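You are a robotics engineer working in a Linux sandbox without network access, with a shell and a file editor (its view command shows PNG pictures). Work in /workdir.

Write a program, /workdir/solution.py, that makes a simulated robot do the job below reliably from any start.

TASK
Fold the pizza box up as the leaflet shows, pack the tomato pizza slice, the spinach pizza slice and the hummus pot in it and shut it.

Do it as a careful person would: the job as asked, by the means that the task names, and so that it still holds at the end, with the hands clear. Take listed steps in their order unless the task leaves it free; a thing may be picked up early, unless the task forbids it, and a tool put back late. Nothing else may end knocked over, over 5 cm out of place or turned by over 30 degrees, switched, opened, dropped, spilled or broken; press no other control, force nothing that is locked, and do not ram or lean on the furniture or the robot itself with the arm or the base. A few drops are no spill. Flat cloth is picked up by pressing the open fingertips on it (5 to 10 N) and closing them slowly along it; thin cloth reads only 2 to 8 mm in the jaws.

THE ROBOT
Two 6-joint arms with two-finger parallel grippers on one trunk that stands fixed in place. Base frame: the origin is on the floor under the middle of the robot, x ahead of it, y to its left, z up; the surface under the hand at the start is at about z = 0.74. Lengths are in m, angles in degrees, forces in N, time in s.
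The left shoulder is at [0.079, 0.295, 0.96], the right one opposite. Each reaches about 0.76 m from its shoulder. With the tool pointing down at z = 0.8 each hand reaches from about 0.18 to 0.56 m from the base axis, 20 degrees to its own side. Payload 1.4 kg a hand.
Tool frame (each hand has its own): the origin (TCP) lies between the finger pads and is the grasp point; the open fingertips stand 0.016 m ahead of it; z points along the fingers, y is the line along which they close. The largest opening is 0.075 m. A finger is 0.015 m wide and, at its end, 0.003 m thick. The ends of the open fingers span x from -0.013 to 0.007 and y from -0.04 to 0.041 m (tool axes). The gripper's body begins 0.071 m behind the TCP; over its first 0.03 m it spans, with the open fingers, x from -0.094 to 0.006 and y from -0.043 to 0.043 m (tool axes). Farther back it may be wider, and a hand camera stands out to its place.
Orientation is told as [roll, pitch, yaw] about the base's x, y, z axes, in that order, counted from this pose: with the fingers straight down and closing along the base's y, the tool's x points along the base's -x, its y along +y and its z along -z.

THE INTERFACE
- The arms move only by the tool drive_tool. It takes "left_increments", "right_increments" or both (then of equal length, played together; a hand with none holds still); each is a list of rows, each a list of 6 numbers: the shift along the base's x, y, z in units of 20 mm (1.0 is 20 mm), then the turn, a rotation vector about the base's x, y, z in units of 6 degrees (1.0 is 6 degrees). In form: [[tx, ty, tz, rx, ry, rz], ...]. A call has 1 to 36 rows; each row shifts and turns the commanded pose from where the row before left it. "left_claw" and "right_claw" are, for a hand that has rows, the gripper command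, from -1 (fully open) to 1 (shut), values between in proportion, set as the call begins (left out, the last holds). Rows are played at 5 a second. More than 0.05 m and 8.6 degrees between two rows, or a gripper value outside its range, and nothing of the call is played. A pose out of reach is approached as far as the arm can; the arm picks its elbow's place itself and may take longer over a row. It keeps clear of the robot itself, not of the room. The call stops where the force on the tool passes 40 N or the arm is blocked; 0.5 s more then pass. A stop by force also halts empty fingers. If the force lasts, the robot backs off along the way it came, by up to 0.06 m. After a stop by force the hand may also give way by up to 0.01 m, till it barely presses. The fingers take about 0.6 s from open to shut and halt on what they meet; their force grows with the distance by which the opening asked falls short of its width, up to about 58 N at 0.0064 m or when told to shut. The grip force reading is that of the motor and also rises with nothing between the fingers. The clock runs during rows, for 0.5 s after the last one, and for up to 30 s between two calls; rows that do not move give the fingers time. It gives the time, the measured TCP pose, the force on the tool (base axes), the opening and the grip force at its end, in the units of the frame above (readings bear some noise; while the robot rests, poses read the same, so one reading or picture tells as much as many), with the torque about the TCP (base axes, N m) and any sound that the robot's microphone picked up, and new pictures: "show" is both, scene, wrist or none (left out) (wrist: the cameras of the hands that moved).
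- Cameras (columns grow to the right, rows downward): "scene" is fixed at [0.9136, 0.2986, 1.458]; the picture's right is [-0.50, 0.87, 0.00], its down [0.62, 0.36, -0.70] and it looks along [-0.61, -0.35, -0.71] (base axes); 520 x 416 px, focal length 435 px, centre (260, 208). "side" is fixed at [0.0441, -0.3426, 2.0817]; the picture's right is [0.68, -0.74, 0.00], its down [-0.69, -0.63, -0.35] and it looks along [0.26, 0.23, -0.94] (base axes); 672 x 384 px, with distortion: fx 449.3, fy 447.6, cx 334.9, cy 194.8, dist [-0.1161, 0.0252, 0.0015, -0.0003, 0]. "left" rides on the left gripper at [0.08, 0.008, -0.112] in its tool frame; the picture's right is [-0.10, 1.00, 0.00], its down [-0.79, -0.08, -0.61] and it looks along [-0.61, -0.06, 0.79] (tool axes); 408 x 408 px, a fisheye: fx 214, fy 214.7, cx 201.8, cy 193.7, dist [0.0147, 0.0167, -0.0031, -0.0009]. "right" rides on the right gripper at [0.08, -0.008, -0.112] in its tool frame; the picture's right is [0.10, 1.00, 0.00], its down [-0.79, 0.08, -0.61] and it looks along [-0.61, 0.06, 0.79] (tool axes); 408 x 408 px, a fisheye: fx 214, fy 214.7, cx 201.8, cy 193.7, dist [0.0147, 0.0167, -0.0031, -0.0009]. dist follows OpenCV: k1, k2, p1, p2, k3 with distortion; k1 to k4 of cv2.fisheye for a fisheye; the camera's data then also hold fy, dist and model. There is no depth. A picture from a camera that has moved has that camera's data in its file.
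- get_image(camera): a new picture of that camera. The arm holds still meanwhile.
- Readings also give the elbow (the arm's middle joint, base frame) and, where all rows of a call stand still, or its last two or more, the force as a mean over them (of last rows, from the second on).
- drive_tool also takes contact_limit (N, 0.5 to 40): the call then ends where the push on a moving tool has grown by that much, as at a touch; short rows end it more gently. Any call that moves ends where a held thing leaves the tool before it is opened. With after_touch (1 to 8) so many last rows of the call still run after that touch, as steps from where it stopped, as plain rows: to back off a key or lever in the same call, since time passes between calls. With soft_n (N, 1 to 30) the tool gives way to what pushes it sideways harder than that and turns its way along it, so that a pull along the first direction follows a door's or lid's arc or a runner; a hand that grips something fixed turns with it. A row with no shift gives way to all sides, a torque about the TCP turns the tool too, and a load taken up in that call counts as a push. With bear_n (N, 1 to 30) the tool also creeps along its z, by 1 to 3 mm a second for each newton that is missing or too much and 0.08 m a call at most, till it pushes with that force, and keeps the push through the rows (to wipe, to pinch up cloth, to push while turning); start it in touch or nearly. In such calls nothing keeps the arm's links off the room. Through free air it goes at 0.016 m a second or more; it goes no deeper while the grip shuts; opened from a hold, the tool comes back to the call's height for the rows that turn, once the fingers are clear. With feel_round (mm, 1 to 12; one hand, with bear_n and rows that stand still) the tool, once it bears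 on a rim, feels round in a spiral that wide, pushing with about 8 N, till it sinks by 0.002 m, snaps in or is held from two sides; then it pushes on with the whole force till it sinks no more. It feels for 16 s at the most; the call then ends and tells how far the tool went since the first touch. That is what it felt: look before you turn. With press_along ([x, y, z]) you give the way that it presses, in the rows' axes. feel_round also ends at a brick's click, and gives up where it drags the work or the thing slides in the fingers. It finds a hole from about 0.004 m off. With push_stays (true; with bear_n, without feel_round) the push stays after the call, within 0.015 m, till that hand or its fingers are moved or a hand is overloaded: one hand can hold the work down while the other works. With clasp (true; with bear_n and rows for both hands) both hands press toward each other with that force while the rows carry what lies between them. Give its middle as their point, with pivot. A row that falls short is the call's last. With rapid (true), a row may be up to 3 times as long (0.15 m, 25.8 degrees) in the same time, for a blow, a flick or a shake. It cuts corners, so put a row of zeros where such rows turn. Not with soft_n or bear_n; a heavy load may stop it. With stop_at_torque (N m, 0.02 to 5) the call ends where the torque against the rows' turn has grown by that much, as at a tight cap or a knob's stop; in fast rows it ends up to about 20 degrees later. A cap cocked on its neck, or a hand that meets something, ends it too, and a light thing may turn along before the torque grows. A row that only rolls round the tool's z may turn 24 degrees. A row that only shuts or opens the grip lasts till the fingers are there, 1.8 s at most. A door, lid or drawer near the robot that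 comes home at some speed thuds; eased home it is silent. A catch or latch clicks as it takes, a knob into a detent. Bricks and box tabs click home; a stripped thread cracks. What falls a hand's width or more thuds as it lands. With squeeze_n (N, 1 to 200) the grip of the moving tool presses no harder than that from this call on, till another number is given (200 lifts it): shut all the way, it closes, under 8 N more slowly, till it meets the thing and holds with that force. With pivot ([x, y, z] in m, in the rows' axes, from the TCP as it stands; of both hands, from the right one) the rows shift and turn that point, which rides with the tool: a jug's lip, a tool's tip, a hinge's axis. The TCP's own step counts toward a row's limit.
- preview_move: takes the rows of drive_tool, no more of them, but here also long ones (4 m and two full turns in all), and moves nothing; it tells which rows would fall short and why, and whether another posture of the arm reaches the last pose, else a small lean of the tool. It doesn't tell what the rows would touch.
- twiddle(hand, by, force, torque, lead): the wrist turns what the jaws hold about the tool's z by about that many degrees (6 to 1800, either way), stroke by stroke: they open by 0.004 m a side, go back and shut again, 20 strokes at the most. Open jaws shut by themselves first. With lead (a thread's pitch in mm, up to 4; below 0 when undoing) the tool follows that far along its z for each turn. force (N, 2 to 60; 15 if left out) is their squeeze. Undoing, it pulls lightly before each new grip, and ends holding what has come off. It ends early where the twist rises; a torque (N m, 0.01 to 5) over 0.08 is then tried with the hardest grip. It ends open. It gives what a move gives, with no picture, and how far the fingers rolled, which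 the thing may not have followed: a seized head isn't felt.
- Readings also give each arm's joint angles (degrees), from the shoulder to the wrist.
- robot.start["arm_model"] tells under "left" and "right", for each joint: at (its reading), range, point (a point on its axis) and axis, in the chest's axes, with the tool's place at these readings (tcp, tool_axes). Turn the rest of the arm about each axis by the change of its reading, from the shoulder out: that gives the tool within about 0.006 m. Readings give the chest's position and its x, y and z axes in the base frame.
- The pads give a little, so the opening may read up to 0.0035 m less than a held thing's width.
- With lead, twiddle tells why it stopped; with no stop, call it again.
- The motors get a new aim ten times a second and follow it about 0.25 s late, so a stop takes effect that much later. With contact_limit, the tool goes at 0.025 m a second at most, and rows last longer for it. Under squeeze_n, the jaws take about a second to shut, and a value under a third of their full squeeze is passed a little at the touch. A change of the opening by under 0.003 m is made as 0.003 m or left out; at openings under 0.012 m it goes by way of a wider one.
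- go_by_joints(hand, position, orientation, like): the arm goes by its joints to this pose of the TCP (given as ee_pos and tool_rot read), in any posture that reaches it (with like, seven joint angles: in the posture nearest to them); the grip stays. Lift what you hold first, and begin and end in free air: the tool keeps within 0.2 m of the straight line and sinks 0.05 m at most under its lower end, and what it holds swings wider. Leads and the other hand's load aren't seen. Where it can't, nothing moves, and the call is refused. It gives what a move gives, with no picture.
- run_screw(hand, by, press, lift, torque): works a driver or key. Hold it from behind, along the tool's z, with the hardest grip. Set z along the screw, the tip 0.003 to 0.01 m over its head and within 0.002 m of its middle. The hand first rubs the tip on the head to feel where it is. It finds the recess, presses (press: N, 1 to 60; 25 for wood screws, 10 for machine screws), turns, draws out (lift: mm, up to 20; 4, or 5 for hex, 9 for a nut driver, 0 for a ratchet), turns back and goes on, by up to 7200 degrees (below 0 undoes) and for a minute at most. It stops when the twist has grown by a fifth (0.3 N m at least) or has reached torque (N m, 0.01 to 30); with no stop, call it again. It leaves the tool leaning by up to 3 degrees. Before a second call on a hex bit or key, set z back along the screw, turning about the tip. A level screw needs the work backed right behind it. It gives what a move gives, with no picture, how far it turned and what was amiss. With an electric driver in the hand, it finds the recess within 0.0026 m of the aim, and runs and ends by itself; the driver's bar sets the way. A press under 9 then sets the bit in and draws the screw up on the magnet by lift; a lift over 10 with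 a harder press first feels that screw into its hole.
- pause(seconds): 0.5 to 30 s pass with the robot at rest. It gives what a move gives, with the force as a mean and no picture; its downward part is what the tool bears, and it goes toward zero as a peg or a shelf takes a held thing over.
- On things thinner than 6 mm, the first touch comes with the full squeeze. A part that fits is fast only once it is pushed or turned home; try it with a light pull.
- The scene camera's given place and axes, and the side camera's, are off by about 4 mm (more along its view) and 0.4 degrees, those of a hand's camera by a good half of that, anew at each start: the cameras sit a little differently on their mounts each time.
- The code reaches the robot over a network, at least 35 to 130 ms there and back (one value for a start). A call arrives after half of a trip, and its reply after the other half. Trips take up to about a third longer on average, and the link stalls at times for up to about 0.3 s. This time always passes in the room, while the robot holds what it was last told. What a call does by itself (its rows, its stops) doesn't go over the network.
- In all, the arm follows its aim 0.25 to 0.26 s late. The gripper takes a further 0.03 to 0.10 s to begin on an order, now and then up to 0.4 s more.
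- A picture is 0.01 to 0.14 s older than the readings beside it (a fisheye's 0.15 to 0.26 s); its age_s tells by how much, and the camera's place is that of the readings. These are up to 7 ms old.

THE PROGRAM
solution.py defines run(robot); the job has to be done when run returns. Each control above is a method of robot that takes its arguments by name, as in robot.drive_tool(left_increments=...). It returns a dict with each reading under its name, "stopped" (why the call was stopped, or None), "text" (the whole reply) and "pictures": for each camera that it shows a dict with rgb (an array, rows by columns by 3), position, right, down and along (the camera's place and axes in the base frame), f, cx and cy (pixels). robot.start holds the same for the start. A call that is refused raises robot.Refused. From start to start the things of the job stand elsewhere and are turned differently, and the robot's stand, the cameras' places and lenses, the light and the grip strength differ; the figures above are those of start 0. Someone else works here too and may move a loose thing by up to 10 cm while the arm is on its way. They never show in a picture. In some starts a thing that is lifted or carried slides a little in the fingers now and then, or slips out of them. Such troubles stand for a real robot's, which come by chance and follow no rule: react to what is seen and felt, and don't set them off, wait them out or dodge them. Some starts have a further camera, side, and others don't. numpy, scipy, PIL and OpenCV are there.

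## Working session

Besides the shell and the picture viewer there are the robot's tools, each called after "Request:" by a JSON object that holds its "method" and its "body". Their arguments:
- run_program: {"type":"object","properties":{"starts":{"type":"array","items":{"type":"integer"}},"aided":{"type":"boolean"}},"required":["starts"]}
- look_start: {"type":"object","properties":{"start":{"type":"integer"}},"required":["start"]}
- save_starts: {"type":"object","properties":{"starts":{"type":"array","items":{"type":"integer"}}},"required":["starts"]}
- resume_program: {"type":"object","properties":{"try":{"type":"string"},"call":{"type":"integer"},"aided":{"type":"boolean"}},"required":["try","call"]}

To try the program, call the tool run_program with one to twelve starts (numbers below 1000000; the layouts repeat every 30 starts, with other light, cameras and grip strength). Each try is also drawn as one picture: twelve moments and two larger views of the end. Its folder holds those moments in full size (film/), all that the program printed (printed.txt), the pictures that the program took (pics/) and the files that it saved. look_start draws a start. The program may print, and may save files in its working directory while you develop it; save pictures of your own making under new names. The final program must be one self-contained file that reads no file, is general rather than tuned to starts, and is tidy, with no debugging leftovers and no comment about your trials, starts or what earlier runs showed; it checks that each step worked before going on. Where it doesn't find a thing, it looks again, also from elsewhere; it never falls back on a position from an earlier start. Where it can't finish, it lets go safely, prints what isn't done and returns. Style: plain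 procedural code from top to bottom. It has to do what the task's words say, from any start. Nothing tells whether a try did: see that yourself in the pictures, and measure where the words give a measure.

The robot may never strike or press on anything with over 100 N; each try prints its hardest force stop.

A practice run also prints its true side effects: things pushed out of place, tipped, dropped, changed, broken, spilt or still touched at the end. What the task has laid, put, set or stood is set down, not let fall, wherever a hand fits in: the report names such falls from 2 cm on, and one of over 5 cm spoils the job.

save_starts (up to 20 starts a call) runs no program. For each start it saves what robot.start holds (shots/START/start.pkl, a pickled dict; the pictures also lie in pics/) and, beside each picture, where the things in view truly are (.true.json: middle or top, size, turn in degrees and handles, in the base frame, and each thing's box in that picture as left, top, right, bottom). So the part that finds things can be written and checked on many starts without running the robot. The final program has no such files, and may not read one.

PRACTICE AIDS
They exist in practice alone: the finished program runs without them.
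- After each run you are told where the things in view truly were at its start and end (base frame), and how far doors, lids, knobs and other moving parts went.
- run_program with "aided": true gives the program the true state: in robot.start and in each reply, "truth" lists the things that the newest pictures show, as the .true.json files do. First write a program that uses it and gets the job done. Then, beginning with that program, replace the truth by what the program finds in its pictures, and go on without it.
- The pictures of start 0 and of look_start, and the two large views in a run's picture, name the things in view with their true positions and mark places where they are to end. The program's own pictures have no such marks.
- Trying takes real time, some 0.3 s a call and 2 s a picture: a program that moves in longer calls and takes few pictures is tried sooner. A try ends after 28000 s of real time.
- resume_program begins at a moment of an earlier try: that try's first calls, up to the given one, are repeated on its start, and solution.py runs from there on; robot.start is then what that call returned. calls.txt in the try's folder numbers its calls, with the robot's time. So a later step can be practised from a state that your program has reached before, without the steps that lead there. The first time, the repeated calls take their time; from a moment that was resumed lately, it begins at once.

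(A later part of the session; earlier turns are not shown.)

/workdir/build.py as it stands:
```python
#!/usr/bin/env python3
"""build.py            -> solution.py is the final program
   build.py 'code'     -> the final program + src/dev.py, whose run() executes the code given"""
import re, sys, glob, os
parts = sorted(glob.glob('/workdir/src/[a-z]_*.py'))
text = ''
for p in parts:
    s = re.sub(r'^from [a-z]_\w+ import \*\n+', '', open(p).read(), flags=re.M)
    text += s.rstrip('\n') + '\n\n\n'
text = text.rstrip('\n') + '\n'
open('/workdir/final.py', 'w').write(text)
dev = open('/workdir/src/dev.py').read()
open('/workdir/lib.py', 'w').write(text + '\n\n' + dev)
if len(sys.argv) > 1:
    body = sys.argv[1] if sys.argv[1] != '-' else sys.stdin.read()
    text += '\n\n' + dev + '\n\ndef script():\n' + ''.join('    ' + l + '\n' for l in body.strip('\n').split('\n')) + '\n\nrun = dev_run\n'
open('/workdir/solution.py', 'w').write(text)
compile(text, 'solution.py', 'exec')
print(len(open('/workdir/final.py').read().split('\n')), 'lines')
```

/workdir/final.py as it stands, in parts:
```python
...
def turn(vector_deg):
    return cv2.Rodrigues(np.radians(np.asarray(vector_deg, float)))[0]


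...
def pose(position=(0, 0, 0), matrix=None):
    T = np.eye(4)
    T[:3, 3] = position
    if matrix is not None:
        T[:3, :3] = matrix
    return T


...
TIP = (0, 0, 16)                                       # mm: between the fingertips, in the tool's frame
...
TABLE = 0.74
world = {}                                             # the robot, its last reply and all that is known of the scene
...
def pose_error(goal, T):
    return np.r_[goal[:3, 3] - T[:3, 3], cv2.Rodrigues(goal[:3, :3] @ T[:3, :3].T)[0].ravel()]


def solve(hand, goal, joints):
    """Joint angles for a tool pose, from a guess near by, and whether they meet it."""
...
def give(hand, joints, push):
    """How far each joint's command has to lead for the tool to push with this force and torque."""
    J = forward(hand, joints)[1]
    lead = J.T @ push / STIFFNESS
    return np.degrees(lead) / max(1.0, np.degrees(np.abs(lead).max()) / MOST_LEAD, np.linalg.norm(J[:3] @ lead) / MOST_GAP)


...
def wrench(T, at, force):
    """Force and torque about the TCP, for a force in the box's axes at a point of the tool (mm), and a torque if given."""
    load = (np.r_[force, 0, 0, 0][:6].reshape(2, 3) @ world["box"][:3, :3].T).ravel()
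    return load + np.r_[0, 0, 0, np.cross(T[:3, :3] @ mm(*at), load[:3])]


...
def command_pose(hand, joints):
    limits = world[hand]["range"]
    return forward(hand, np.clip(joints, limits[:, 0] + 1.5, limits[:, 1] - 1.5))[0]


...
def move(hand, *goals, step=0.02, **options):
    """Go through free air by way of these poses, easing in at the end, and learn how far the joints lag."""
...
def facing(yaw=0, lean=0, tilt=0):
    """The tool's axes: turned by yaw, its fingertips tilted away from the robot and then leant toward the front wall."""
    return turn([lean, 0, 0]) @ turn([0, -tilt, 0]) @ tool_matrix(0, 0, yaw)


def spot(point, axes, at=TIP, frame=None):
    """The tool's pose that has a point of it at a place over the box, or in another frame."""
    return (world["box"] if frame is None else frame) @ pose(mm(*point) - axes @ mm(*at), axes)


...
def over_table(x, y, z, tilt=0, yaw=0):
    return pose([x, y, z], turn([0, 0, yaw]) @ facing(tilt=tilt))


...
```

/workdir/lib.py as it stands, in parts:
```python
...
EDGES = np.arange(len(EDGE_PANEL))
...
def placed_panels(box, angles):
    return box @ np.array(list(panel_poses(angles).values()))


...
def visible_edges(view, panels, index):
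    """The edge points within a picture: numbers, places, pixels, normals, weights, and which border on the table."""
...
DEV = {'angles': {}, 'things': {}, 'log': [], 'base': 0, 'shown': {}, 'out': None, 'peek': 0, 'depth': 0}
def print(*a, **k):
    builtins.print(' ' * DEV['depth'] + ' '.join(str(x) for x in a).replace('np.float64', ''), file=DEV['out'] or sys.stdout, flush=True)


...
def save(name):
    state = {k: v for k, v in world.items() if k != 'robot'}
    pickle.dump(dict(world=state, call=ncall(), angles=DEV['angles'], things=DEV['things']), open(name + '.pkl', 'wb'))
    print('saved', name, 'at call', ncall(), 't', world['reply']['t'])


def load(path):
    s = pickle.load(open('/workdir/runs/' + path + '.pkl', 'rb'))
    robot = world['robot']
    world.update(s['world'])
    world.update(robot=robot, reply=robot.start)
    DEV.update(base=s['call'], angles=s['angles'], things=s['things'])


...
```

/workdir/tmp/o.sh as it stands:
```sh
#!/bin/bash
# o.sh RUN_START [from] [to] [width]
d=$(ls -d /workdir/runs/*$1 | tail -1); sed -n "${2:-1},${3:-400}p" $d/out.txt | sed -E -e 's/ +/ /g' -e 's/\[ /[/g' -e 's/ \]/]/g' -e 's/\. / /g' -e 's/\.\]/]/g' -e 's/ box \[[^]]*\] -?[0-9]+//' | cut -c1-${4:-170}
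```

```bash
cd /workdir; tmp/o.sh _start14 1 400 150 | grep -v " x .* r at" | head -120
```

```text
> survey 
 look#0 left 0.75 corr [-0 -1 0] err [-6 0] -0.2 
 look#1 left 0.71 corr [-1 -2 -1] err [-7 2] -0.5 
saved 01_survey at call 10 t 11.3
> raise_near_side 
 > slide_blank 
 > press_down right -20 -25 8
 look#2 right 0.72 corr [2 -1 1] err [-8 1] -0.3 
 look#3 right 0.67 corr [-0 -0 -2] err [-8 2] -0.6 
 > first_lift near side 0
 look#4 right 0.67 corr [3 -0 3] err [-10 1] -0.5 
 > press_down left 0 60 25
 look#5 left 0.60 corr [-3 2 -8] err [-7 3] -1.1 {ns: 15} 
 > sweep near side -35 158
 look#6 right 0.75 corr [1 -1 -2] err [-8 2] -1.0 
 look#7 right 0.79 corr [-1 1 -1] err [-8 2] -0.8 {nbe: -24, nfe: -24, ns: 90} 
saved 02_raise_near_side at call 90 t 171.6
> raise_far_side 
 > carry_box 
 look#8 right 0.78 corr [1 0 4] err [-9 1] -0.7 
 look#9 right 0.79 corr [-0 1 -2] err [-6 6] -1.5 
 > first_lift far side 0
 look#10 right 0.68 corr [-0 -1 4] err [-7 6] -1.5 
 > first_lift inner 0
 look#11 right 0.73 corr [2 -2 -1] err [-7 6] -1.3 {fs: 16} 
 > press_down left -50 50 25
 look#12 left 0.77 corr [-2 -1 3] err [-6 9] -1.5 {inner: 13} 
 > sweep far side -35 158
 look#13 right 0.75 corr [-2 4 0] err [-4 8] -1.2 
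 look#14 right 0.75 corr [1 1 -1] err [-4 8] -0.6 {fbe: -33, fs: 92, ffe: -33} 
saved 03_raise_far_side at call 180 t 342.2
> fold_ears 
 > carry_box 
 look#15 right 0.81 corr [0 -1 -0] err [-5 8] -0.5 
 look#16 right 0.84 corr [-1 -0 -2] err [-8 8] -1.0 
 > press_down left 55 172 16
 look#17 left 0.78 corr [2 0 2] err [-9 8] -1.1 
 > twist_ear far back ear
 look#18 right 0.75 corr [-3 0 2] err [-8 7] -0.8 {top: -4, inner: 5} OFF {inner: 13/5}
 110 r at [47.9 -64 28.4] F [0 0 0] w 2.6 {fbe: 108}
 162 r at [72 -37.2 28.3] F [0 0 0] w 2.9 {fbe: 155}
 92 r at [45.5 -76.5 28.5] F [0 0 0] w 2.6 {fbe: 92}
 look#19 right 0.74 corr [2 -1 -0] err [-7 6] -1.3 {fbe: 81} OFF {inner: 12/4}
 > twist_ear near back ear
 look#20 right 0.80 corr [-1 1 -3] err [-7 4] -1.0 OFF {inner: 12/4}
 110 r at [-61.2 -65.1 31.2] F [0 0 0] w 2.6 {nbe: 109, front: -2}
 162 r at [-82.4 -45.4 30.4] F [0 0 0] w 2.6 {nbe: 161}
 92 r at [-58 -77.4 30.9] F [0 0 0] w 2.6 {nbe: 92}
 look#21 right 0.83 corr [1 1 2] err [-5 8] -0.7 {nbe: 84} 
 > twist_ear near front ear
 look#22 right 0.67 corr [4 3 1] err [-6 9] -0.5 
 110 r at [-59.3 67.5 32.5] F [0 0 0] w 2.6 {nfe: 109, front: 0}
 162 r at [-77.1 48.7 34.4] F [0 0 0] w 2.6 {nfe: 160}
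 92 r at [-59.8 77.7 31.9] F [0 0 0] w 2.6 {nfe: 92}
 look#23 right 0.83 corr [-3 -3 1] err [-7 6] -0.5 {nfe: 84} 
 > twist_ear far front ear
 look#24 right 0.73 corr [-1 -1 -0] err [-7 6] -0.6 
 110 r at [49.4 63.5 28.3] F [0 0 0] w 2.6 {front: -2, fs: 90, ffe: 109}
 162 r at [77.6 39.1 28.2] F [0 0 0] w 2.9 {ffe: 152}
 92 r at [51.6 77.4 29] F [0 0 0] w 2.6 {ffe: 88}
 look#25 right 0.75 corr [-1 2 -1] err [-12 9] -2.0 {ffe: 80} 
saved 04_fold_ears at call 240 t 481.7
> fold_front 
 > press_down right -10 -35 22
 look#26 right 0.85 corr [-1 0 0] err [-8 7] -1.4 {top: -2, inner: 10} 
 > scoop 
 look#27 left 0.80 corr [1 -1 -1] err [-9 8] -0.9 {front: 0} 
 [183 2.5] l at [-12 184.3 2.9] F [0.1 -1.3 -0.4] w 0.0 
 [179 15] l at [-11.5 183 9.2] F [0.1 -1.5 0.8] w 0.0 {top: 1, inner: 14}
 [174 29] l at [-11.4 177.5 26.8] F [0.1 -2.3 0.8] w 0.0 {front: 6, top: 5, inner: 21}
 [168 39.5] l at [-11.3 172.1 36.4] F [0.1 -2.9 1] w 0.0 {front: 7, top: 8, inner: 27}
 [152 56] l at [-10.7 158.5 52] F [-0.1 -3.1 0] w 0.0 {front: 13, top: 14, inner: 36}
 [130 70] l at [-10.4 127.2 73.3] F [0 -3.1 -0.4] w 0.0 {front: 33, fs: 87, top: 16, inner: 45}
 [105 79] l at [-9.2 99.8 82.7] F [0 -2.6 -0.9] w 0.0 {nfe: 87, ns: 88, front: 61, fs: 85, top: 12, inner: 36, ffe: 85}
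 [85 81] l at [-8.9 81.1 84] F [0 -2.3 -1.5] w 0.0 {front: 76, inner: 33, ffe: 88}
 look#28 left 0.87 corr [-2 -1 -1] err [-9 8] -1.0 {nfe: 84, front: 36, top: 4, inner: 21, ffe: 80} OFF {fs: 90/85, top: -2/4, inner: 34/21}
 > prebend 
 look#29 left 0.92 corr [-1 -0 3] err [-8 7] -1.4 OFF {front: 32/36, fs: 90/85, top: -2/4, inner: 35/21}
 clamped l at [-9.9 110.3 41] F [0 0 0] w 2.6 {front: 54, top: 7, inner: 3, ffe: 83}
 [22.3 77.2] l at [-9.9 104.4 44.7] F [0.7 1.1 -4.9] w 2.6 {nfe: 86, front: 63, ffe: 85}
 [12.6 89.1] l at [-9.4 96.7 48.3] F [1.6 1 -7.7] w 2.6 {front: 73}
 [3 101] l at [-8.5 88.8 50.4] F [2.5 1.1 -10.5] w 2.6 {nfe: 89, front: 82, ffe: 88}
 [21.5 98] l at [-7.8 90.8 51.8] F [0.6 1.3 -2.4] w 2.6 
 [40 95] l at [-7.5 91.3 52.4] F [0.9 0.8 -1.8] w 2.6 {front: 80, top: 9}
 look#30 left 0.74 corr [-1 0 -4] err [-7 7] -1.4 {nfe: 84, front: 43, fs: 83, top: 5, inner: 16, ffe: 80} OFF {front: 27/43, fs: 89/83, top: 89/5, in
 > roll 
 look#31 left 0.84 corr [2 -1 2] err [-7 7] -1.3 OFF {front: 31/43, fs: 87/83, top: 87/5, inner: 94/16}
 39 l at [-6.2 106.9 28.5] F [-0.2 -0.3 1.8] w 74.8 {front: 47}
 55 l at [-7.2 102.5 34.4] F [-0.4 -0.9 2.3] w 74.8 {ns: 85, front: 58, ffe: 83}
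 71 l at [-8.1 97.2 38.1] F [-0.5 -2.1 2] w 74.8 {nfe: 87, front: 69, ffe: 86}
 87 l at [-8.5 87.8 41.3] F [-0.5 -3.6 0.8] w 75.1 {nfe: 89, front: 85, ffe: 89}
 [85 39 40 50] l at [-8.9 82.5 45] F [-0.4 -4 -0.6] w 51.6 {nfe: 97, front: 91, top: 3, ffe: 94}
 STOPPED stopped in row 2 (left hand): the held thing left the tool; the commanded pose is now the 
 [85 38 20 44] l at [-8.5 82.6 39.2] F [-0.4 -3.7 -3] w 42.6 {nfe: 90, inner: 10, ffe: 90}
 [85 38 2 41] l at [-8.3 79.3 35.4] F [-0.5 -3 -4.6] w 42.6 {inner: 14}
 [84 30 0 36] l at [-8.8 80.2 34.2] F [-0.5 -2.1 -9.3] w 35.7 {front: 89, top: 5, inner: 18}
 [83.5 22 0 29] l at [-8.4 81.3 33.9] F [-0.4 -1.5 -10.2] w 29.0 {inner: 20}
 [83 17 0 22] l at [-8.2 82 33.9] F [-0.3 -0.8 -10.5] w 22.3 {front: 86}
 look#32 left 0.87 corr [-0 -1 -5] err [-4 3] 0.1 {nfe: 85, front: 60, inner: 15, ffe: 84} OFF {front: 37/60, top: 58/5, inner: 102/15}
saved 05_fold_front at call 297 t 577.7
> fold_front 
 > carry_box 
 look#33 right 0.84 corr [3 1 0] err [-6 6] -1.3 {front: 51, ffe: 81} OFF {front: 37/51, top: 59/5, inner: 102/15}
 look#34 right 0.85 corr [-1 -0 0] err [-7 6] -0.8 {ns: 88} OFF {front: 38/50, top: 61/5, inner: 102/15}
 > seat 
 NOTE left hand out of reach, approached as far as the arm can: row 16 (row 16: the arm would meet the other arm; short by 0.004 m and 1.0 degrees)
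 ! Refused it found no way there; nothing moved
 ! Refused it found no way there; nothing moved
^^^^^^^^
 File "solution.py", line 822, in approach
 move(hand, lifted(true_pose(hand), height), lifted(goal, height), goal, step=0.03, **options)
 ~~~~^^^^^^^^^^^^^^^^^^^^^^^^^^^^^^^^^^^^^^^^^^^^^^^^^^^^^^^^^^^^^^^^^^^^^^^^^^^^^^^^^^^^^^^^^
 File "solution.py", line 749, in move
 joints = follow(hand, path[1:-1] + ending, **options)
 File "solution.py", line 728, in follow
 if play({hand: commands + commands[-1:] * rest}, None if jaws is None else {hand: jaws}, **options):
 ~~~~^^^^^^^^^^^^^^^^^^^^^^^^^^^^^^^^^^^^^^^^^^^^^^^^^^^^^^^^^^^^^^^^^^^^^^^^^^^^^^^^^^^^^^^^^^^^
 File "solution.py", line 700, in play
 restart_command(hand)
 ~~~~~~~~~~~~~~~^^^^^^
```

```bash
cd /workdir && tmp/o.sh _start7 1 400 150 | grep -v " x .* r at" | head -50 | cut -c1-130; tmp/o.sh _start7 1 400 150 | grep " x .* r at" | tail -22
```

```text
> survey 
 look#0 left 0.73 corr [-0 -4 1] err [4 4] 0.4 
 look#1 left 0.80 corr [-0 1 0] err [4 4] 0.4 
saved 01_survey at call 10 t 13.5
> raise_near_side 
 > slide_blank 
 > press_down right -20 -25 8
 look#2 right 0.72 corr [-0 -2 -6] err [5 6] 0.4 
 look#3 right 0.58 corr [-0 -0 2] err [5 3] -0.2 
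 > first_lift near side 0
 look#4 right 0.60 corr [1 1 -0] err [5 3] -0.3 
 > press_down left 0 60 25
 look#5 left 0.63 corr [1 2 -3] err [4 3] 0.1 {ns: 16} 
 > sweep near side -35 158
 look#6 right 0.69 corr [-0 -0 2] err [5 4] -0.1 
 look#7 right 0.80 corr [-0 -1 0] err [4 4] 0.1 {ns: 94, nbe: -38, nfe: -38} 
saved 02_raise_near_side at call 84 t 169.7
> raise_far_side 
 > carry_box 
 look#8 right 0.76 corr [-1 2 -4] err [4 3] 0.2 
 look#9 right 0.75 corr [0 0 -1] err [3 1] 0.3 {ns: 90} 
 > first_lift far side 0
 look#10 right 0.63 corr [-6 -5 -4] err [0 1] 0.4 
 STOPPED stopped in row 2 (right hand): the held thing left the tool; the commanded pose is now the
 > first_lift inner 0
 look#11 right 0.59 corr [7 3 2] err [7 2] -1.2 {fs: 5} OFF {ns: 96/90}
saved 03_raise_far_side at call 137 t 270.0
> raise_far_side 
 > first_lift far side 0
 look#12 right 0.69 corr [-3 -1 -2] err [5 0] -0.4 {inner: 14} 
 > press_down left -50 50 25
 look#13 left 0.66 corr [7 1 -1] err [13 1] 1.0 {fs: 20} 
 NOTE left hand out of reach, approached as far as the arm can: row 1 (row 1: the arm would meet the robot's body; short by 0.036 
 ! Halted a pose was out of reach
 ! Halted a pose was out of reach
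> clear_hands 
look#14 left,right,scene,side 0.72 corr [0 -5 -3] [2 -1 3] err [7 0] 0.3 
Traceback (most recent call last):
 File "solution.py", line 1751, in dev_run
 script()
 ~~~~~~^^
 File "solution.py", line 1762, in script
 until_done(step, step.__name__, 2)
 ~~~~~~~~~~^^^^^^^^^^^^^^^^^^^^^^^^
 File "solution.py", line 1589, in until_done
 raise NotDone(failure)
<run_path>.NotDone: raise_far_side

end: call 180 t 348.4 real 192 s cpu 24 s
 49 x 0.3 r at [-123.1 -34.4 25.7] F [4.1 0 0] w 75.0 {ns: 48}
 58 x 0.3 r at [-117 -34.5 30.5] F [3.5 -0 0.1] w 75.0 {ns: 57}
 65 x 0.4 r at [-111.9 -34.7 33.5] F [3.3 0 0.1] w 75.0 {ns: 64}
 73 x 0.4 r at [-105.5 -34.7 36.2] F [3.3 -0 0] w 75.0 {ns: 72}
 84 x 0.3 r at [-96.3 -34.8 38.6] F [3.2 -0 0] w 75.0 {ns: 83}
 92 x 0.3 r at [-90.1 -34.3 39.3] F [3.9 -0 -0.9] w 75.0 {ns: 92}
 101 x 0.3 r at [-84 -34.5 39.1] F [3.7 0 -1.4] w 75.0 {ns: 101}
 111 x 0.2 r at [-77.3 -34.3 37.5] F [3.4 0 -2.1] w 75.0 {ns: 111}
 121 x 0.1 r at [-71.1 -33.9 34.9] F [2.8 0 -2.6] w 75.0 {ns: 122}
 133 x -0.1 r at [-64.6 -33.8 30.6] F [2.2 0 -3] w 75.0 {ns: 134}
 138 x 0.1 r at [-61.9 -33.2 27.9] F [3.7 -0 -6.4] w 75.0 {ns: 140, nbe: -10, nfe: -10}
 141 x 0.5 r at [-60.3 -33.5 26.7] F [3.2 -0 -6.9] w 75.0 {ns: 143, nbe: -18, nfe: -18}
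 143 x 0.9 r at [-59.4 -33.4 25.7] F [3 0 -7.4] w 75.0 {ns: 145, nbe: -23, nfe: -24}
 145 x 1.2 r at [-58.7 -33.4 24.6] F [3.1 0 -7.8] w 75.0 {ns: 147, nbe: -28, nfe: -28}
 145 x 1.6 r at [-58.8 -33.5 24.5] F [3.1 0 -8.1] w 75.0 
 146 x 1.9 r at [-58.5 -33.4 24.2] F [3.4 0 -8.4] w 75.0 {nbe: -32, nfe: -32}
 147 x 2.1 r at [-58 -33.7 23.2] F [3.5 0 -8.7] w 75.0 {ns: 149, nbe: -38, nfe: -38}
 149 x 2.3 r at [-57.4 -33.2 22.3] F [3.5 -0 -8.9] w 75.0 {ns: 151, nbe: -46, nfe: -46}
 153 x 2.1 r at [-55.8 -33.6 19.9] F [3.5 -0 -9.1] w 75.0 {ns: 156, nbe: -61, nfe: -61}
 155 x 2.1 r at [-55.3 -33.3 18.8] F [2.9 0 -9.2] w 75.0 {ns: 158, nbe: -69, nfe: -69}
 156 x 2.2 r at [-55.1 -33.3 18.3] F [2.6 0 -9.2] w 75.0 {nbe: -71, nfe: -71}
 157 x 2.3 r at [-54.5 -33.5 18.1] F [2.5 -0 -9.3] w 75.0 {nbe: -73, nfe: -73}
```

```bash
cd /workdir && tmp/o.sh _start10 1 400 170 | grep -v " x .* r at" | grep -v "^ *[0-9]* r at" | head -100 
```

```text
> survey 
 look#0 left 0.66 corr [-2 1 1] err [7 -10] -0.4 
 look#1 left 0.70 corr [2 2 -4] err [6 -10] -0.3 
saved 01_survey at call 10 t 12.8
> raise_near_side 
 > slide_blank 
 > press_down right -20 -25 8
 look#2 right 0.65 corr [-1 -0 2] err [6 -10] -0.1 
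 look#3 right 0.61 corr [0 2 -1] err [5 -8] -0.2 
 > first_lift near side 0
 look#4 right 0.70 corr [0 -3 0] err [5 -6] -0.2 
 > press_down left 0 60 25
 look#5 left 0.61 corr [4 3 -1] err [5 -8] -0.1 {ns: 16} 
 > sweep near side -35 158
 look#6 right 0.67 corr [-1 3 -2] err [4 -7] -0.2 
 look#7 right 0.76 corr [-2 -2 2] err [3 -7] -0.1 {ns: 88, nfe: -16, nbe: -16} 
saved 02_raise_near_side at call 97 t 189.6
> raise_far_side 
 > carry_box 
 look#8 right 0.66 corr [1 -0 2] err [3 -7] -0.1 
 look#9 right 0.65 corr [0 0 -1] err [3 -6] -0.5 
 > first_lift far side 0
 look#10 right 0.63 corr [-1 3 2] err [2 -8] -0.6 
 > first_lift inner 0
 look#11 right 0.61 corr [0 -3 -2] err [5 -7] 0.2 {fs: 16} 
 > press_down left -50 50 25
 look#12 left 0.64 corr [-0 1 1] err [4 -6] 0.1 {inner: 13} 
 > sweep far side -35 158
 look#13 right 0.64 corr [-0 3 3] err [2 -7] -0.4 
 look#14 right 0.70 corr [2 2 -0] err [6 -5] 1.7 {ffe: -19, fs: 89, fbe: -20} OFF {fbe: -14/-20}
saved 03_raise_far_side at call 196 t 374.3
> fold_ears 
 > press_down left 55 172 16
 look#15 left 0.60 corr [-0 1 3] err [8 -6] 0.4 OFF {fbe: -15/-19}
 > twist_ear far back ear
 look#16 right 0.58 corr [0 -1 -2] err [4 -9] 0.7 {inner: 6, front: -2, top: -4} OFF {inner: 14/6}
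 look#17 right 0.66 corr [-1 0 1] err [4 -9] 0.2 {fbe: 83} OFF {inner: 12/5}
 > twist_ear near back ear
 look#18 right 0.57 corr [-2 -1 -1] err [4 -7] 0.0 OFF {inner: 12/5}
 look#19 right 0.67 corr [1 0 1] err [7 -5] -0.0 {nbe: 84} OFF {inner: 10/6}
 > twist_ear near front ear
 look#20 right 0.66 corr [1 -3 -1] err [6 -3] -0.0 
 look#21 right 0.68 corr [-0 -1 0] err [7 -6] -0.2 {nfe: 84} 
 > twist_ear far front ear
 look#22 right 0.54 corr [-2 0 -1] err [5 -10] 0.5 
 look#23 right 0.67 corr [-3 2 2] err [-0 -7] -1.4 {ffe: 81, fs: 88} 
saved 04_fold_ears at call 257 t 507.9
> fold_front 
 > carry_box 
 look#24 right 0.76 corr [1 -1 -0] err [-1 -7] -1.3 {inner: 10, front: -1, top: -2} 
 look#25 right 0.70 corr [1 -1 0] err [3 -7] -1.4 
 > press_down right -10 -35 22
 look#26 right 0.65 corr [0 2 1] err [4 -8] -1.4 
 > scoop 
 look#27 left 0.64 corr [-2 -1 1] err [5 -9] -1.5 
 [183 2.5] l at [-10.1 185.5 2.7] F [-0 -1.5 -0.5] w 0.0 
 [179 15] l at [-10.1 183.6 12.6] F [-0.1 -2.6 -0.5] w 0.0 {inner: 16, top: 2}
 [174 29] l at [-10.7 180 24.2] F [-0.2 -3.4 -0.1] w 0.0 {inner: 22, front: 3, top: 5}
 [168 39.5] l at [-10.7 173.2 36.2] F [-0.2 -4.2 -0] w 0.0 {inner: 30, front: 5, top: 9}
 [152 56] l at [-10.5 156.2 54.5] F [-0 -3 -0.2] w 0.0 {inner: 41, front: 12, top: 14}
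 [130 70] l at [-11.2 130.1 71.5] F [0.1 -3.3 -0.6] w 0.0 {front: 35}
 [105 79] l at [-10.1 99.9 83.1] F [0.2 -2.9 -1.3] w 0.0 {ns: 86, nfe: 86, inner: 33, front: 65, top: 9, ffe: 86, fs: 85}
 [85 81] l at [-9.5 82 81.6] F [0.1 -2.4 -1.5] w 0.0 {nfe: 89, inner: 29, front: 81, ffe: 88}
 look#28 left 0.68 corr [-0 -0 -1] err [5 -8] -1.6 {nfe: 84, inner: 20, front: 39, top: 1, ffe: 81} OFF {ns: 91/86, inner: -1/20, front: 57/39, fs: 89/85}
 > prebend 
 look#29 left 0.60 corr [0 0 -0] err [4 -8] -0.8 OFF {inner: -2/20, front: 55/39}
 clamped l at [-10.4 112.8 38.8] F [0 0 0] w 2.4 {inner: 3, front: 50}
 [37.4 67.5] l at [-9.3 109.8 42.1] F [0.3 2.2 -4] w 2.5 {front: 56, top: 8}
 [20.2 84.3] l at [-9.1 104.2 46.4] F [1.2 1.6 -7.1] w 2.6 {nfe: 86, front: 65, top: 12, ffe: 85}
 [3 101] l at [-9.2 94.8 50.4] F [2.2 1 -10.1] w 2.6 {nfe: 88, front: 78, ffe: 88}
 [21.5 98] l at [-8.5 97.4 50.7] F [0.7 1.1 -2.4] w 2.6 {front: 75, top: 14}
 [40 95] l at [-8.8 96.4 51.2] F [1.2 0.3 -1.8] w 2.6 
 look#30 left 0.68 corr [0 -1 -5] err [3 -6] 0.2 {nfe: 84, inner: 16, front: 40, top: 1, ffe: 81, fs: 83} OFF {inner: -4/16, front: 21/40, top: 79/1, fs: 89/83}
 > roll 
 look#31 left 0.64 corr [-0 -1 2] err [3 -6] 0.0 OFF {inner: -4/16, front: 21/40, top: 79/1, fs: 89/83}
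 34 l at [-6.1 109.5 27.1] F [-0.1 -0.6 1.4] w 74.6 {front: 44}
 52 l at [-7.2 103.7 34.3] F [-0.3 -1.3 1.7] w 74.7 {front: 55}
 69 l at [-7.6 96.3 38.4] F [-0.4 -2.3 1.6] w 74.8 {ns: 84, nfe: 86, front: 68, ffe: 85}
 87 l at [-8.1 84.7 42.3] F [-0.4 -3.5 0.6] w 74.9 {nfe: 89, front: 85, ffe: 89}
 [85 39 40 50] l at [-8.8 81.1 44.5] F [-0.4 -3.6 -0.6] w 50.0 {nfe: 93, front: 91, ffe: 92}
 [85 38 20 44] l at [-11.1 86.1 33.5] F [-0.4 -3.2 -2.4] w 42.3 {nfe: 88, inner: 11, front: 82, top: -1, ffe: 88}
 [85 38 2 41] l at [-11.3 81.9 30.9] F [-0.5 -2.5 -4.2] w 42.2 {inner: 15, front: 87, top: 1}
 [84 30 0 36] l at [-10.6 82.7 29.3] F [-0.5 -1.6 -8.9] w 36.4 {inner: 18}
 [83.5 22 0 29] l at [-9.6 84.5 29] F [-0.4 -1 -9.8] w 29.6 {inner: 21, front: 85}
 [83 17 0 22] l at [-9.7 89.5 28.4] F [-0.2 -0.5 -10.3] w 21.7 {inner: 24, front: 80, top: 6}
 squeeze 20 l at [-9.4 79.3 31.2] F [0 0 0] w 2.5 {nfe: 90, inner: 8, front: 90, top: -3, ffe: 90}
 look#32 left 0.60 corr [-1 4 -3] err [3 12] -0.2 {nfe: 84, inner: 17, front: 60, top: 2, ffe: 83} OFF {inner: 89/17, front: 48/60, top: 72/2, fs: 88/82}
saved 05_fold_front at call 320 t 633.3
> fold_front 
 > seat 
 look#33 left 0.69 corr [3 -4 2] err [6 -9] 0.4 {front: 50} OFF {inner: 89/16, top: 73/1}
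 press 7 l at [-2.6 83.2 39.5] F [0 0 -7] w 60.5 
 press 14 l at [-5.8 89.8 28.9] F [0 0 -14] w 59.8 {nfe: 82, front: 46, ffe: 80}
 press 21 l at [-6.5 90.3 28.4] F [0 0 -21] w 59.3 {front: 41}
 look#34 left 0.64 corr [-1 -1 -1] err [5 -8] -0.1 {nfe: 79, front: 38, ffe: 78} OFF {inner: 91/16, front: 52/38, top: 74/1}
saved 06_fold_front at call 336 t 657.6
Traceback (most recent call last):
 File "solution.py", line 1751, in dev_run
 script()
 ~~~~~~^^
```

```bash
cd /workdir && grep -n "def prebend" -A22 old/src1/d_fold.py | cut -c1-220; cat > tmp/show.py <<'EOF'
"""show.py RUN k1 k2 ... : pictures of logged looks with the fitted (green) and true (red) edges"""
import sys; sys.path.insert(0,'/workdir')
from lib import *
from PIL import Image
def draw(v, box, angles, true=None, scale=2):
    im=cv2.resize(v['picture']['rgb'],None,fx=scale,fy=scale,interpolation=cv2.INTER_CUBIC).copy()
    for A,col in ((true,(255,0,0)),(angles,(0,255,0))):
        if A is None: continue
        _,_,px,_,_,bare=visible_edges(v,placed_panels(box,A),EDGES)
        for p in px: cv2.circle(im,tuple(((p+.5)*scale-.5).round().astype(int).tolist()),1,col,-1)
    return im
def sheet(ims, cols=3, size=560):
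    W=Image.new('RGB',(size*min(cols,len(ims)),size*((len(ims)+cols-1)//cols)))
    for k,i in enumerate(ims):
        i=Image.fromarray(i); i.thumbnail((size,size),Image.LANCZOS); W.paste(i,(size*(k%cols),size*(k//cols)))
    W.save('/workdir/tmp/m.png')
if __name__=='__main__':
    ims=[]
    for a in sys.argv[1:]:
        if '_' in a: L=pickle.load(open(f'/workdir/runs/{a}/log.pkl','rb')); continue
        l=L[int(a)]
        for v in l['views']: ims.append(draw(v,l['box'],l['angles'],{**l['angles'],**l['true_angles']}))
    sheet(ims)
EOF
python3 tmp/show.py 072_start14 28 29 30 072_start10 28 29 30
```

```text
201:def prebend(hand="left", u=-5, to=98, deep=0):
202-    a = world["angles"]; f0 = a["front"]; al0 = f0 + a["top"] + a["inner"]; B = world["box"][:3, :3]
203-    def G(f, al, back=0): return tp((u, *(arc(f) + back * np.array([cosd(al), sind(al)]))), RM(0, [al - 90, 0, 0]))
204-    def st(tag): peek(hand, f"{tag} {where(hand)} {sounds()}")
205-    move(hand, G(f0, al0, 75), opening=0.036, squeeze_n=200); look(hand)
206-    move(hand, G(f0, al0, -deep), step=0.01); settle(hand, G(f0, al0, -deep)); st(f"in {arc(f0).round(1)}")
207-    follow(hand, [G(f0, al0, -deep)] * 5, opening=0); st("clamped")
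208-    fs, als = np.linspace(f0, 3, 13)[1:], np.linspace(al0, to + 3, 13)[1:]
209-    bear(hand, [G(f, al, -deep) for f, al in zip(fs, als)], [B @ [0, sind(f), -cosd(f)] * min(6, 2 + (f0 - f) * 0.2) for f in fs], mm(0, 0, 16), tag="bend")
210-    fs, als = np.linspace(3, 40, 9)[1:], np.linspace(to + 3, 95, 9)[1:]
211-    bear(hand, [G(f, al, -deep) for f, al in zip(fs, als)], [B @ [0, sind(f), -cosd(f)] * (4 - f * 0.14) for f in fs], mm(0, 0, 16), tag="back")
212-    follow(hand, [G(40, 95)] * 3, opening=0.036); st("open")
213-    move(hand, G(40, 95, 75)); look(hand, tag="prebent")
214-
215-def on_inner(f, t, i, c, off=1.3):
216-    al = f + t + i
217-    return arc(f) + 6.8 * np.array([cosd(f + t), sind(f + t)]) + c * np.array([cosd(al), sind(al)]) + off * np.array([sind(al), -cosd(al)])
218-def roll(hand="left", u=-5):
219-    f0 = world["angles"]["front"]; B = world["box"][:3, :3]
220-    def G(v, z, lean, w): return tp((u, v, z), RM(0, [-lean, 0, 0]), (0, w / 2, 16))
221-    def st(tag): peek(hand, f"{tag} {where(hand, (0, world['reply'][hand + '_opening'] * 500, 16))} {sounds()}")
222-    def tip(f): return np.array([81.5, 1.3]) + 41 * np.array([cosd(f), sind(f)]) + (1.3 + 8 * sind(max(0, 50 - f))) * np.array([sind(f), -cosd(f)])
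223-    def go(rows, forces):
```

View /workdir/tmp/m.png

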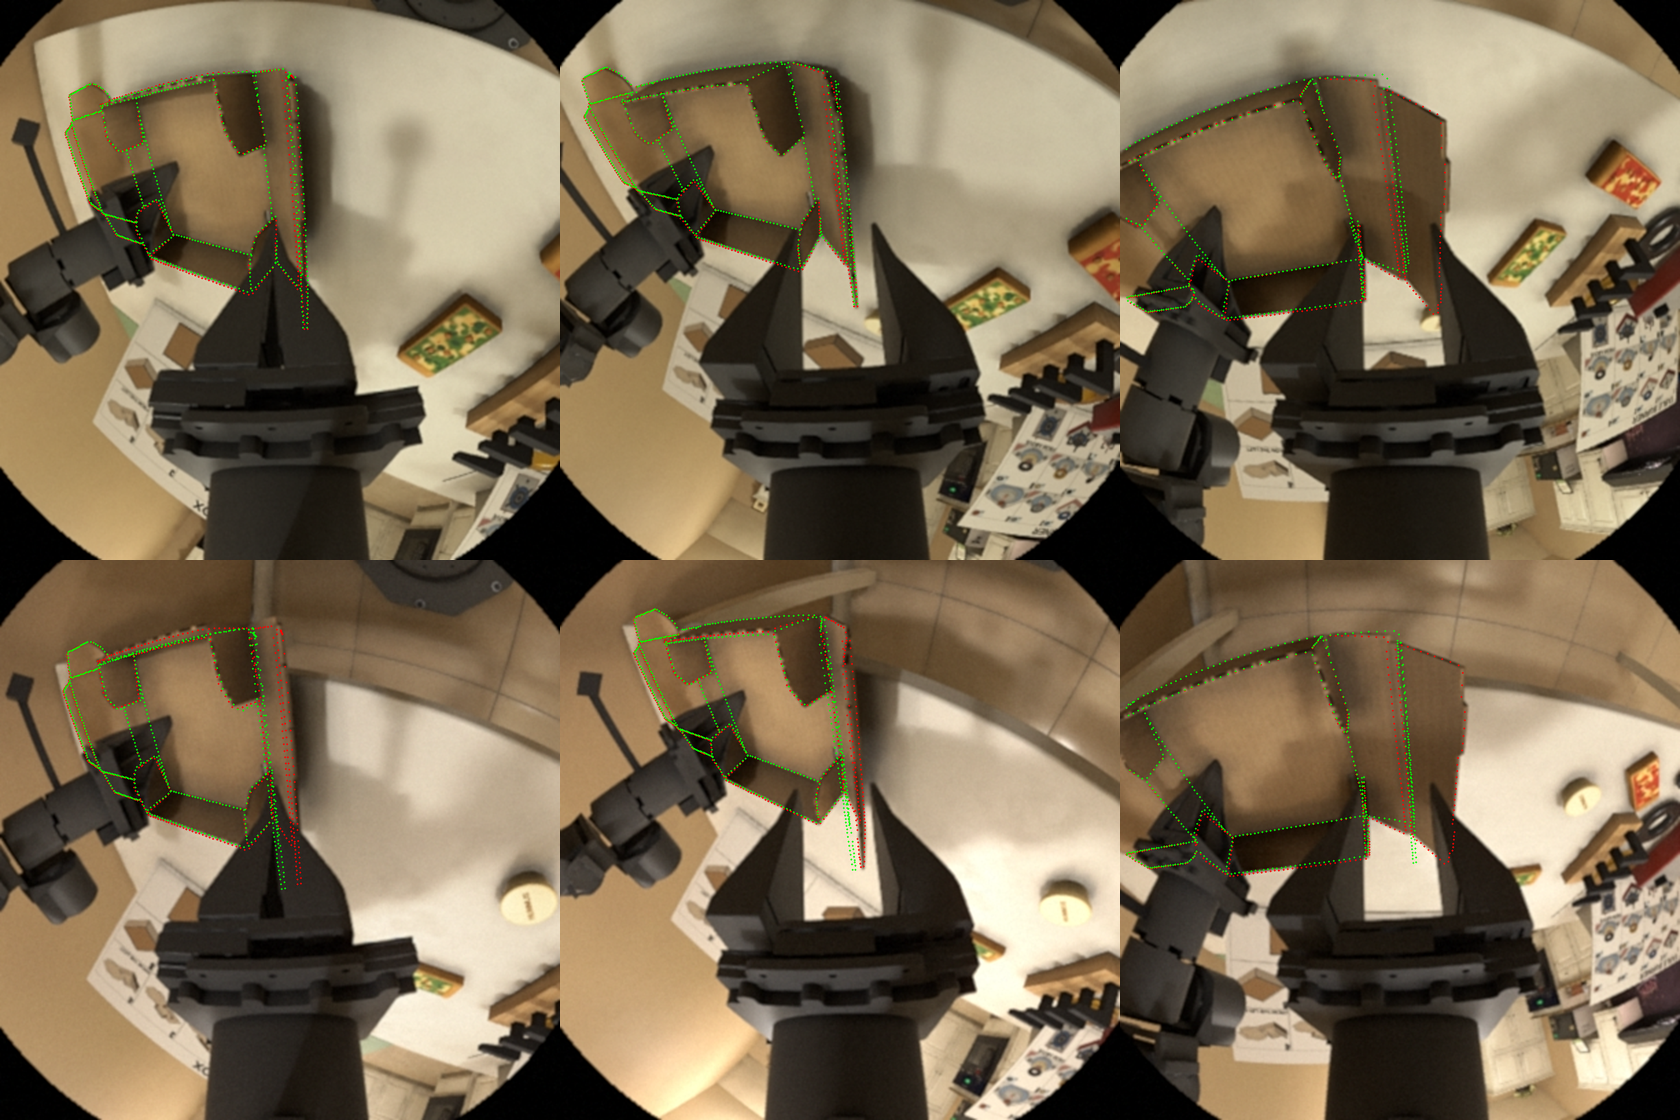

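```bash
cd /workdir && python3 tmp/show.py 072_start7 9 10 11 12 13 072_start10 22
```

```text
(no output)
```

View /workdir/tmp/m.png

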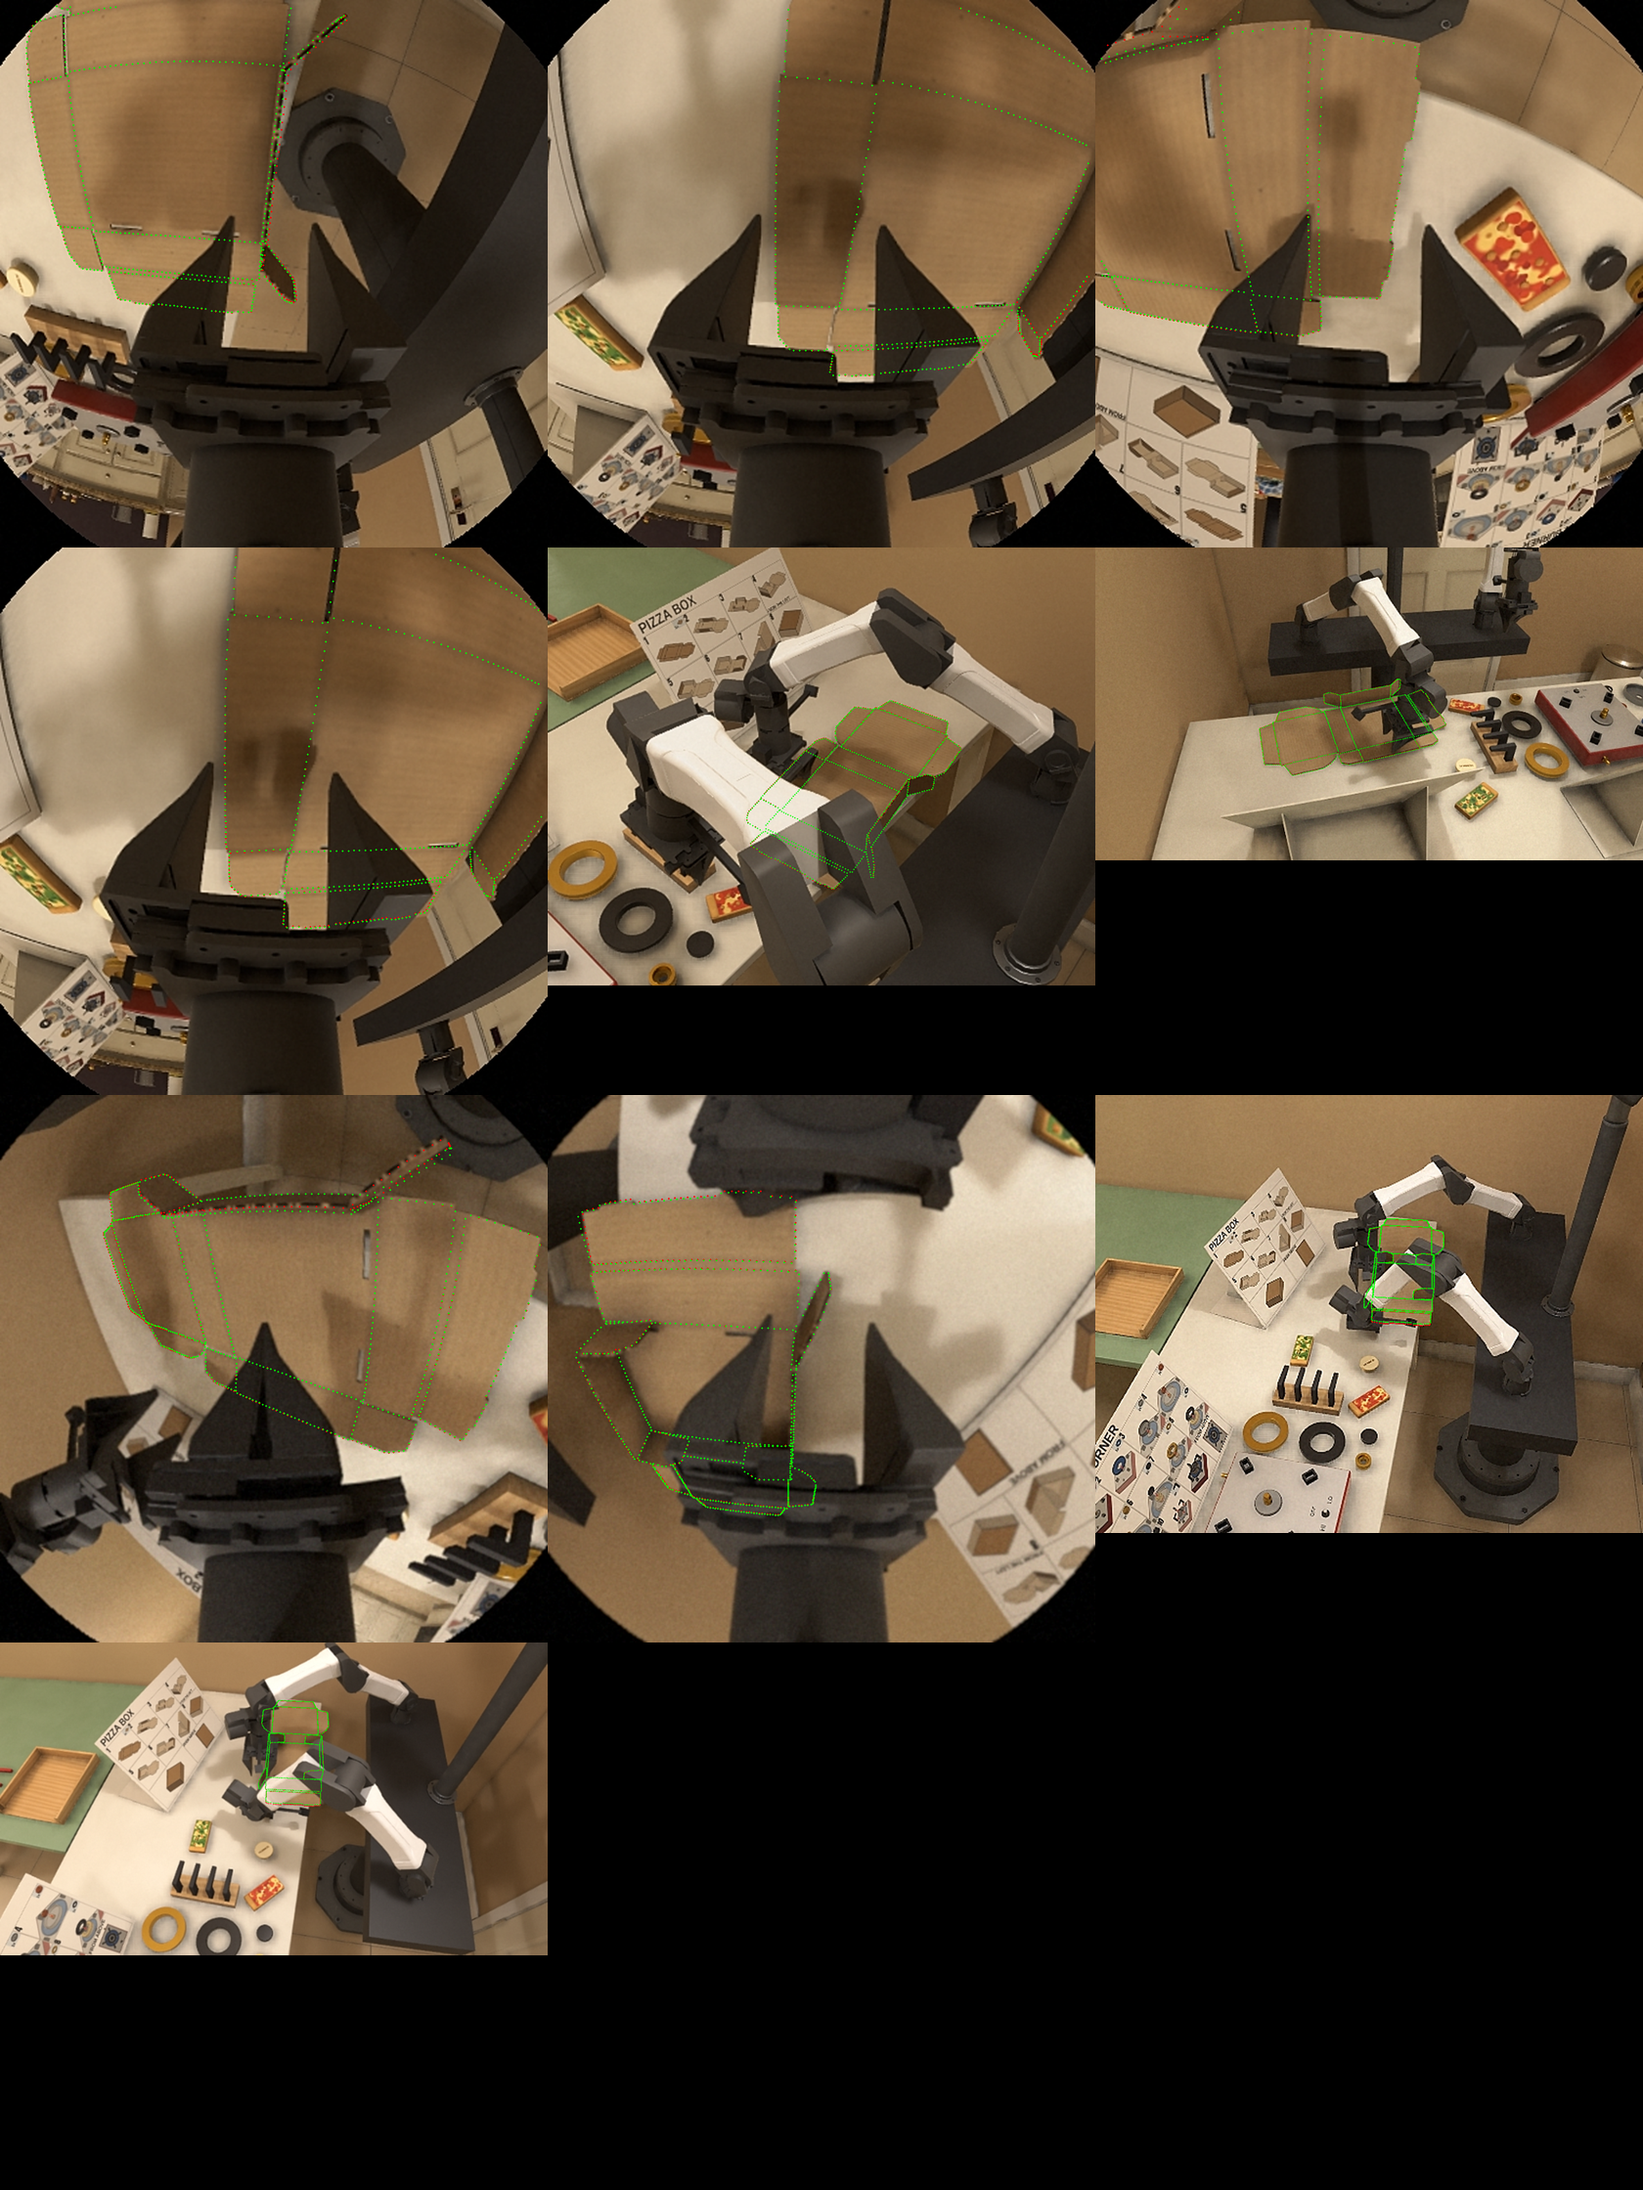

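```bash
cd /workdir && ./build.py - <<'EOF'
import re
world['box']=np.eye(4)
move('left', over_table(0.3,0.3,0.98,15)); move('right', over_table(0.3,-0.33,0.98,15))
def limit(hand, y, axes, press, psi=8):
    C=world[hand]['command']; rows=[]; xs=np.arange(0.40,0.19,-0.01)
    for x in xs:
        T=spot((0,0,3),axes,frame=pose([x,y,TABLE],turn([0,0,psi])))
        way=T[:3,3]-world[hand]['points'][0]
        q=solve(hand,T,np.array([np.degrees(np.arctan2(way[1],way[0]))*np.sign(world[hand]['axes'][0][2]),45.0,90,45,90,0]))[0]
        T=command_pose(hand,q+give(hand,q,wrench(T,TIP,(0,0,-press))))
        e=pose_error(T,C); rows.append(np.r_[e[:3]/0.02,np.degrees(e[3:])/6].tolist()); C=T
    t=DEV['robot'].preview_move(**{hand+'_increments':rows})['text']
    m=re.search(r'fall short: row ([\d, ]+)\(row \d+: ([^;]*);',t)
    return f"{xs[int(m.group(1).split(',')[0])-1]:.2f}{m.group(2)[-4:]}" if m else 'ok'
for hand,ys,axes,tag in (('left',(-0.2,-0.15,-0.1,-0.05,0.0),facing(0,-35),'l-35'),('left',(-0.2,-0.15,-0.1,-0.05,0.0),facing(0,-35,12),'l-35t12'),('left',(-0.2,-0.15,-0.1,-0.05,0.0),facing(0,-20,8),'l-20t8'),
        ('left',(-0.2,-0.15,-0.1,-0.05,0.0),facing(-30,-35),'y-30 l-35'),
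        ('right',(-0.3,-0.25,-0.2,-0.15,-0.1),facing(0,17),'r17'),('right',(-0.3,-0.25,-0.2,-0.15,-0.1),facing(90),'r90')):
    for press in (0,16,25):
        print(tag,press,[f"{y}:"+limit(hand,y,axes,press) for y in ys])
EOF
```

```text
1590 lines
```

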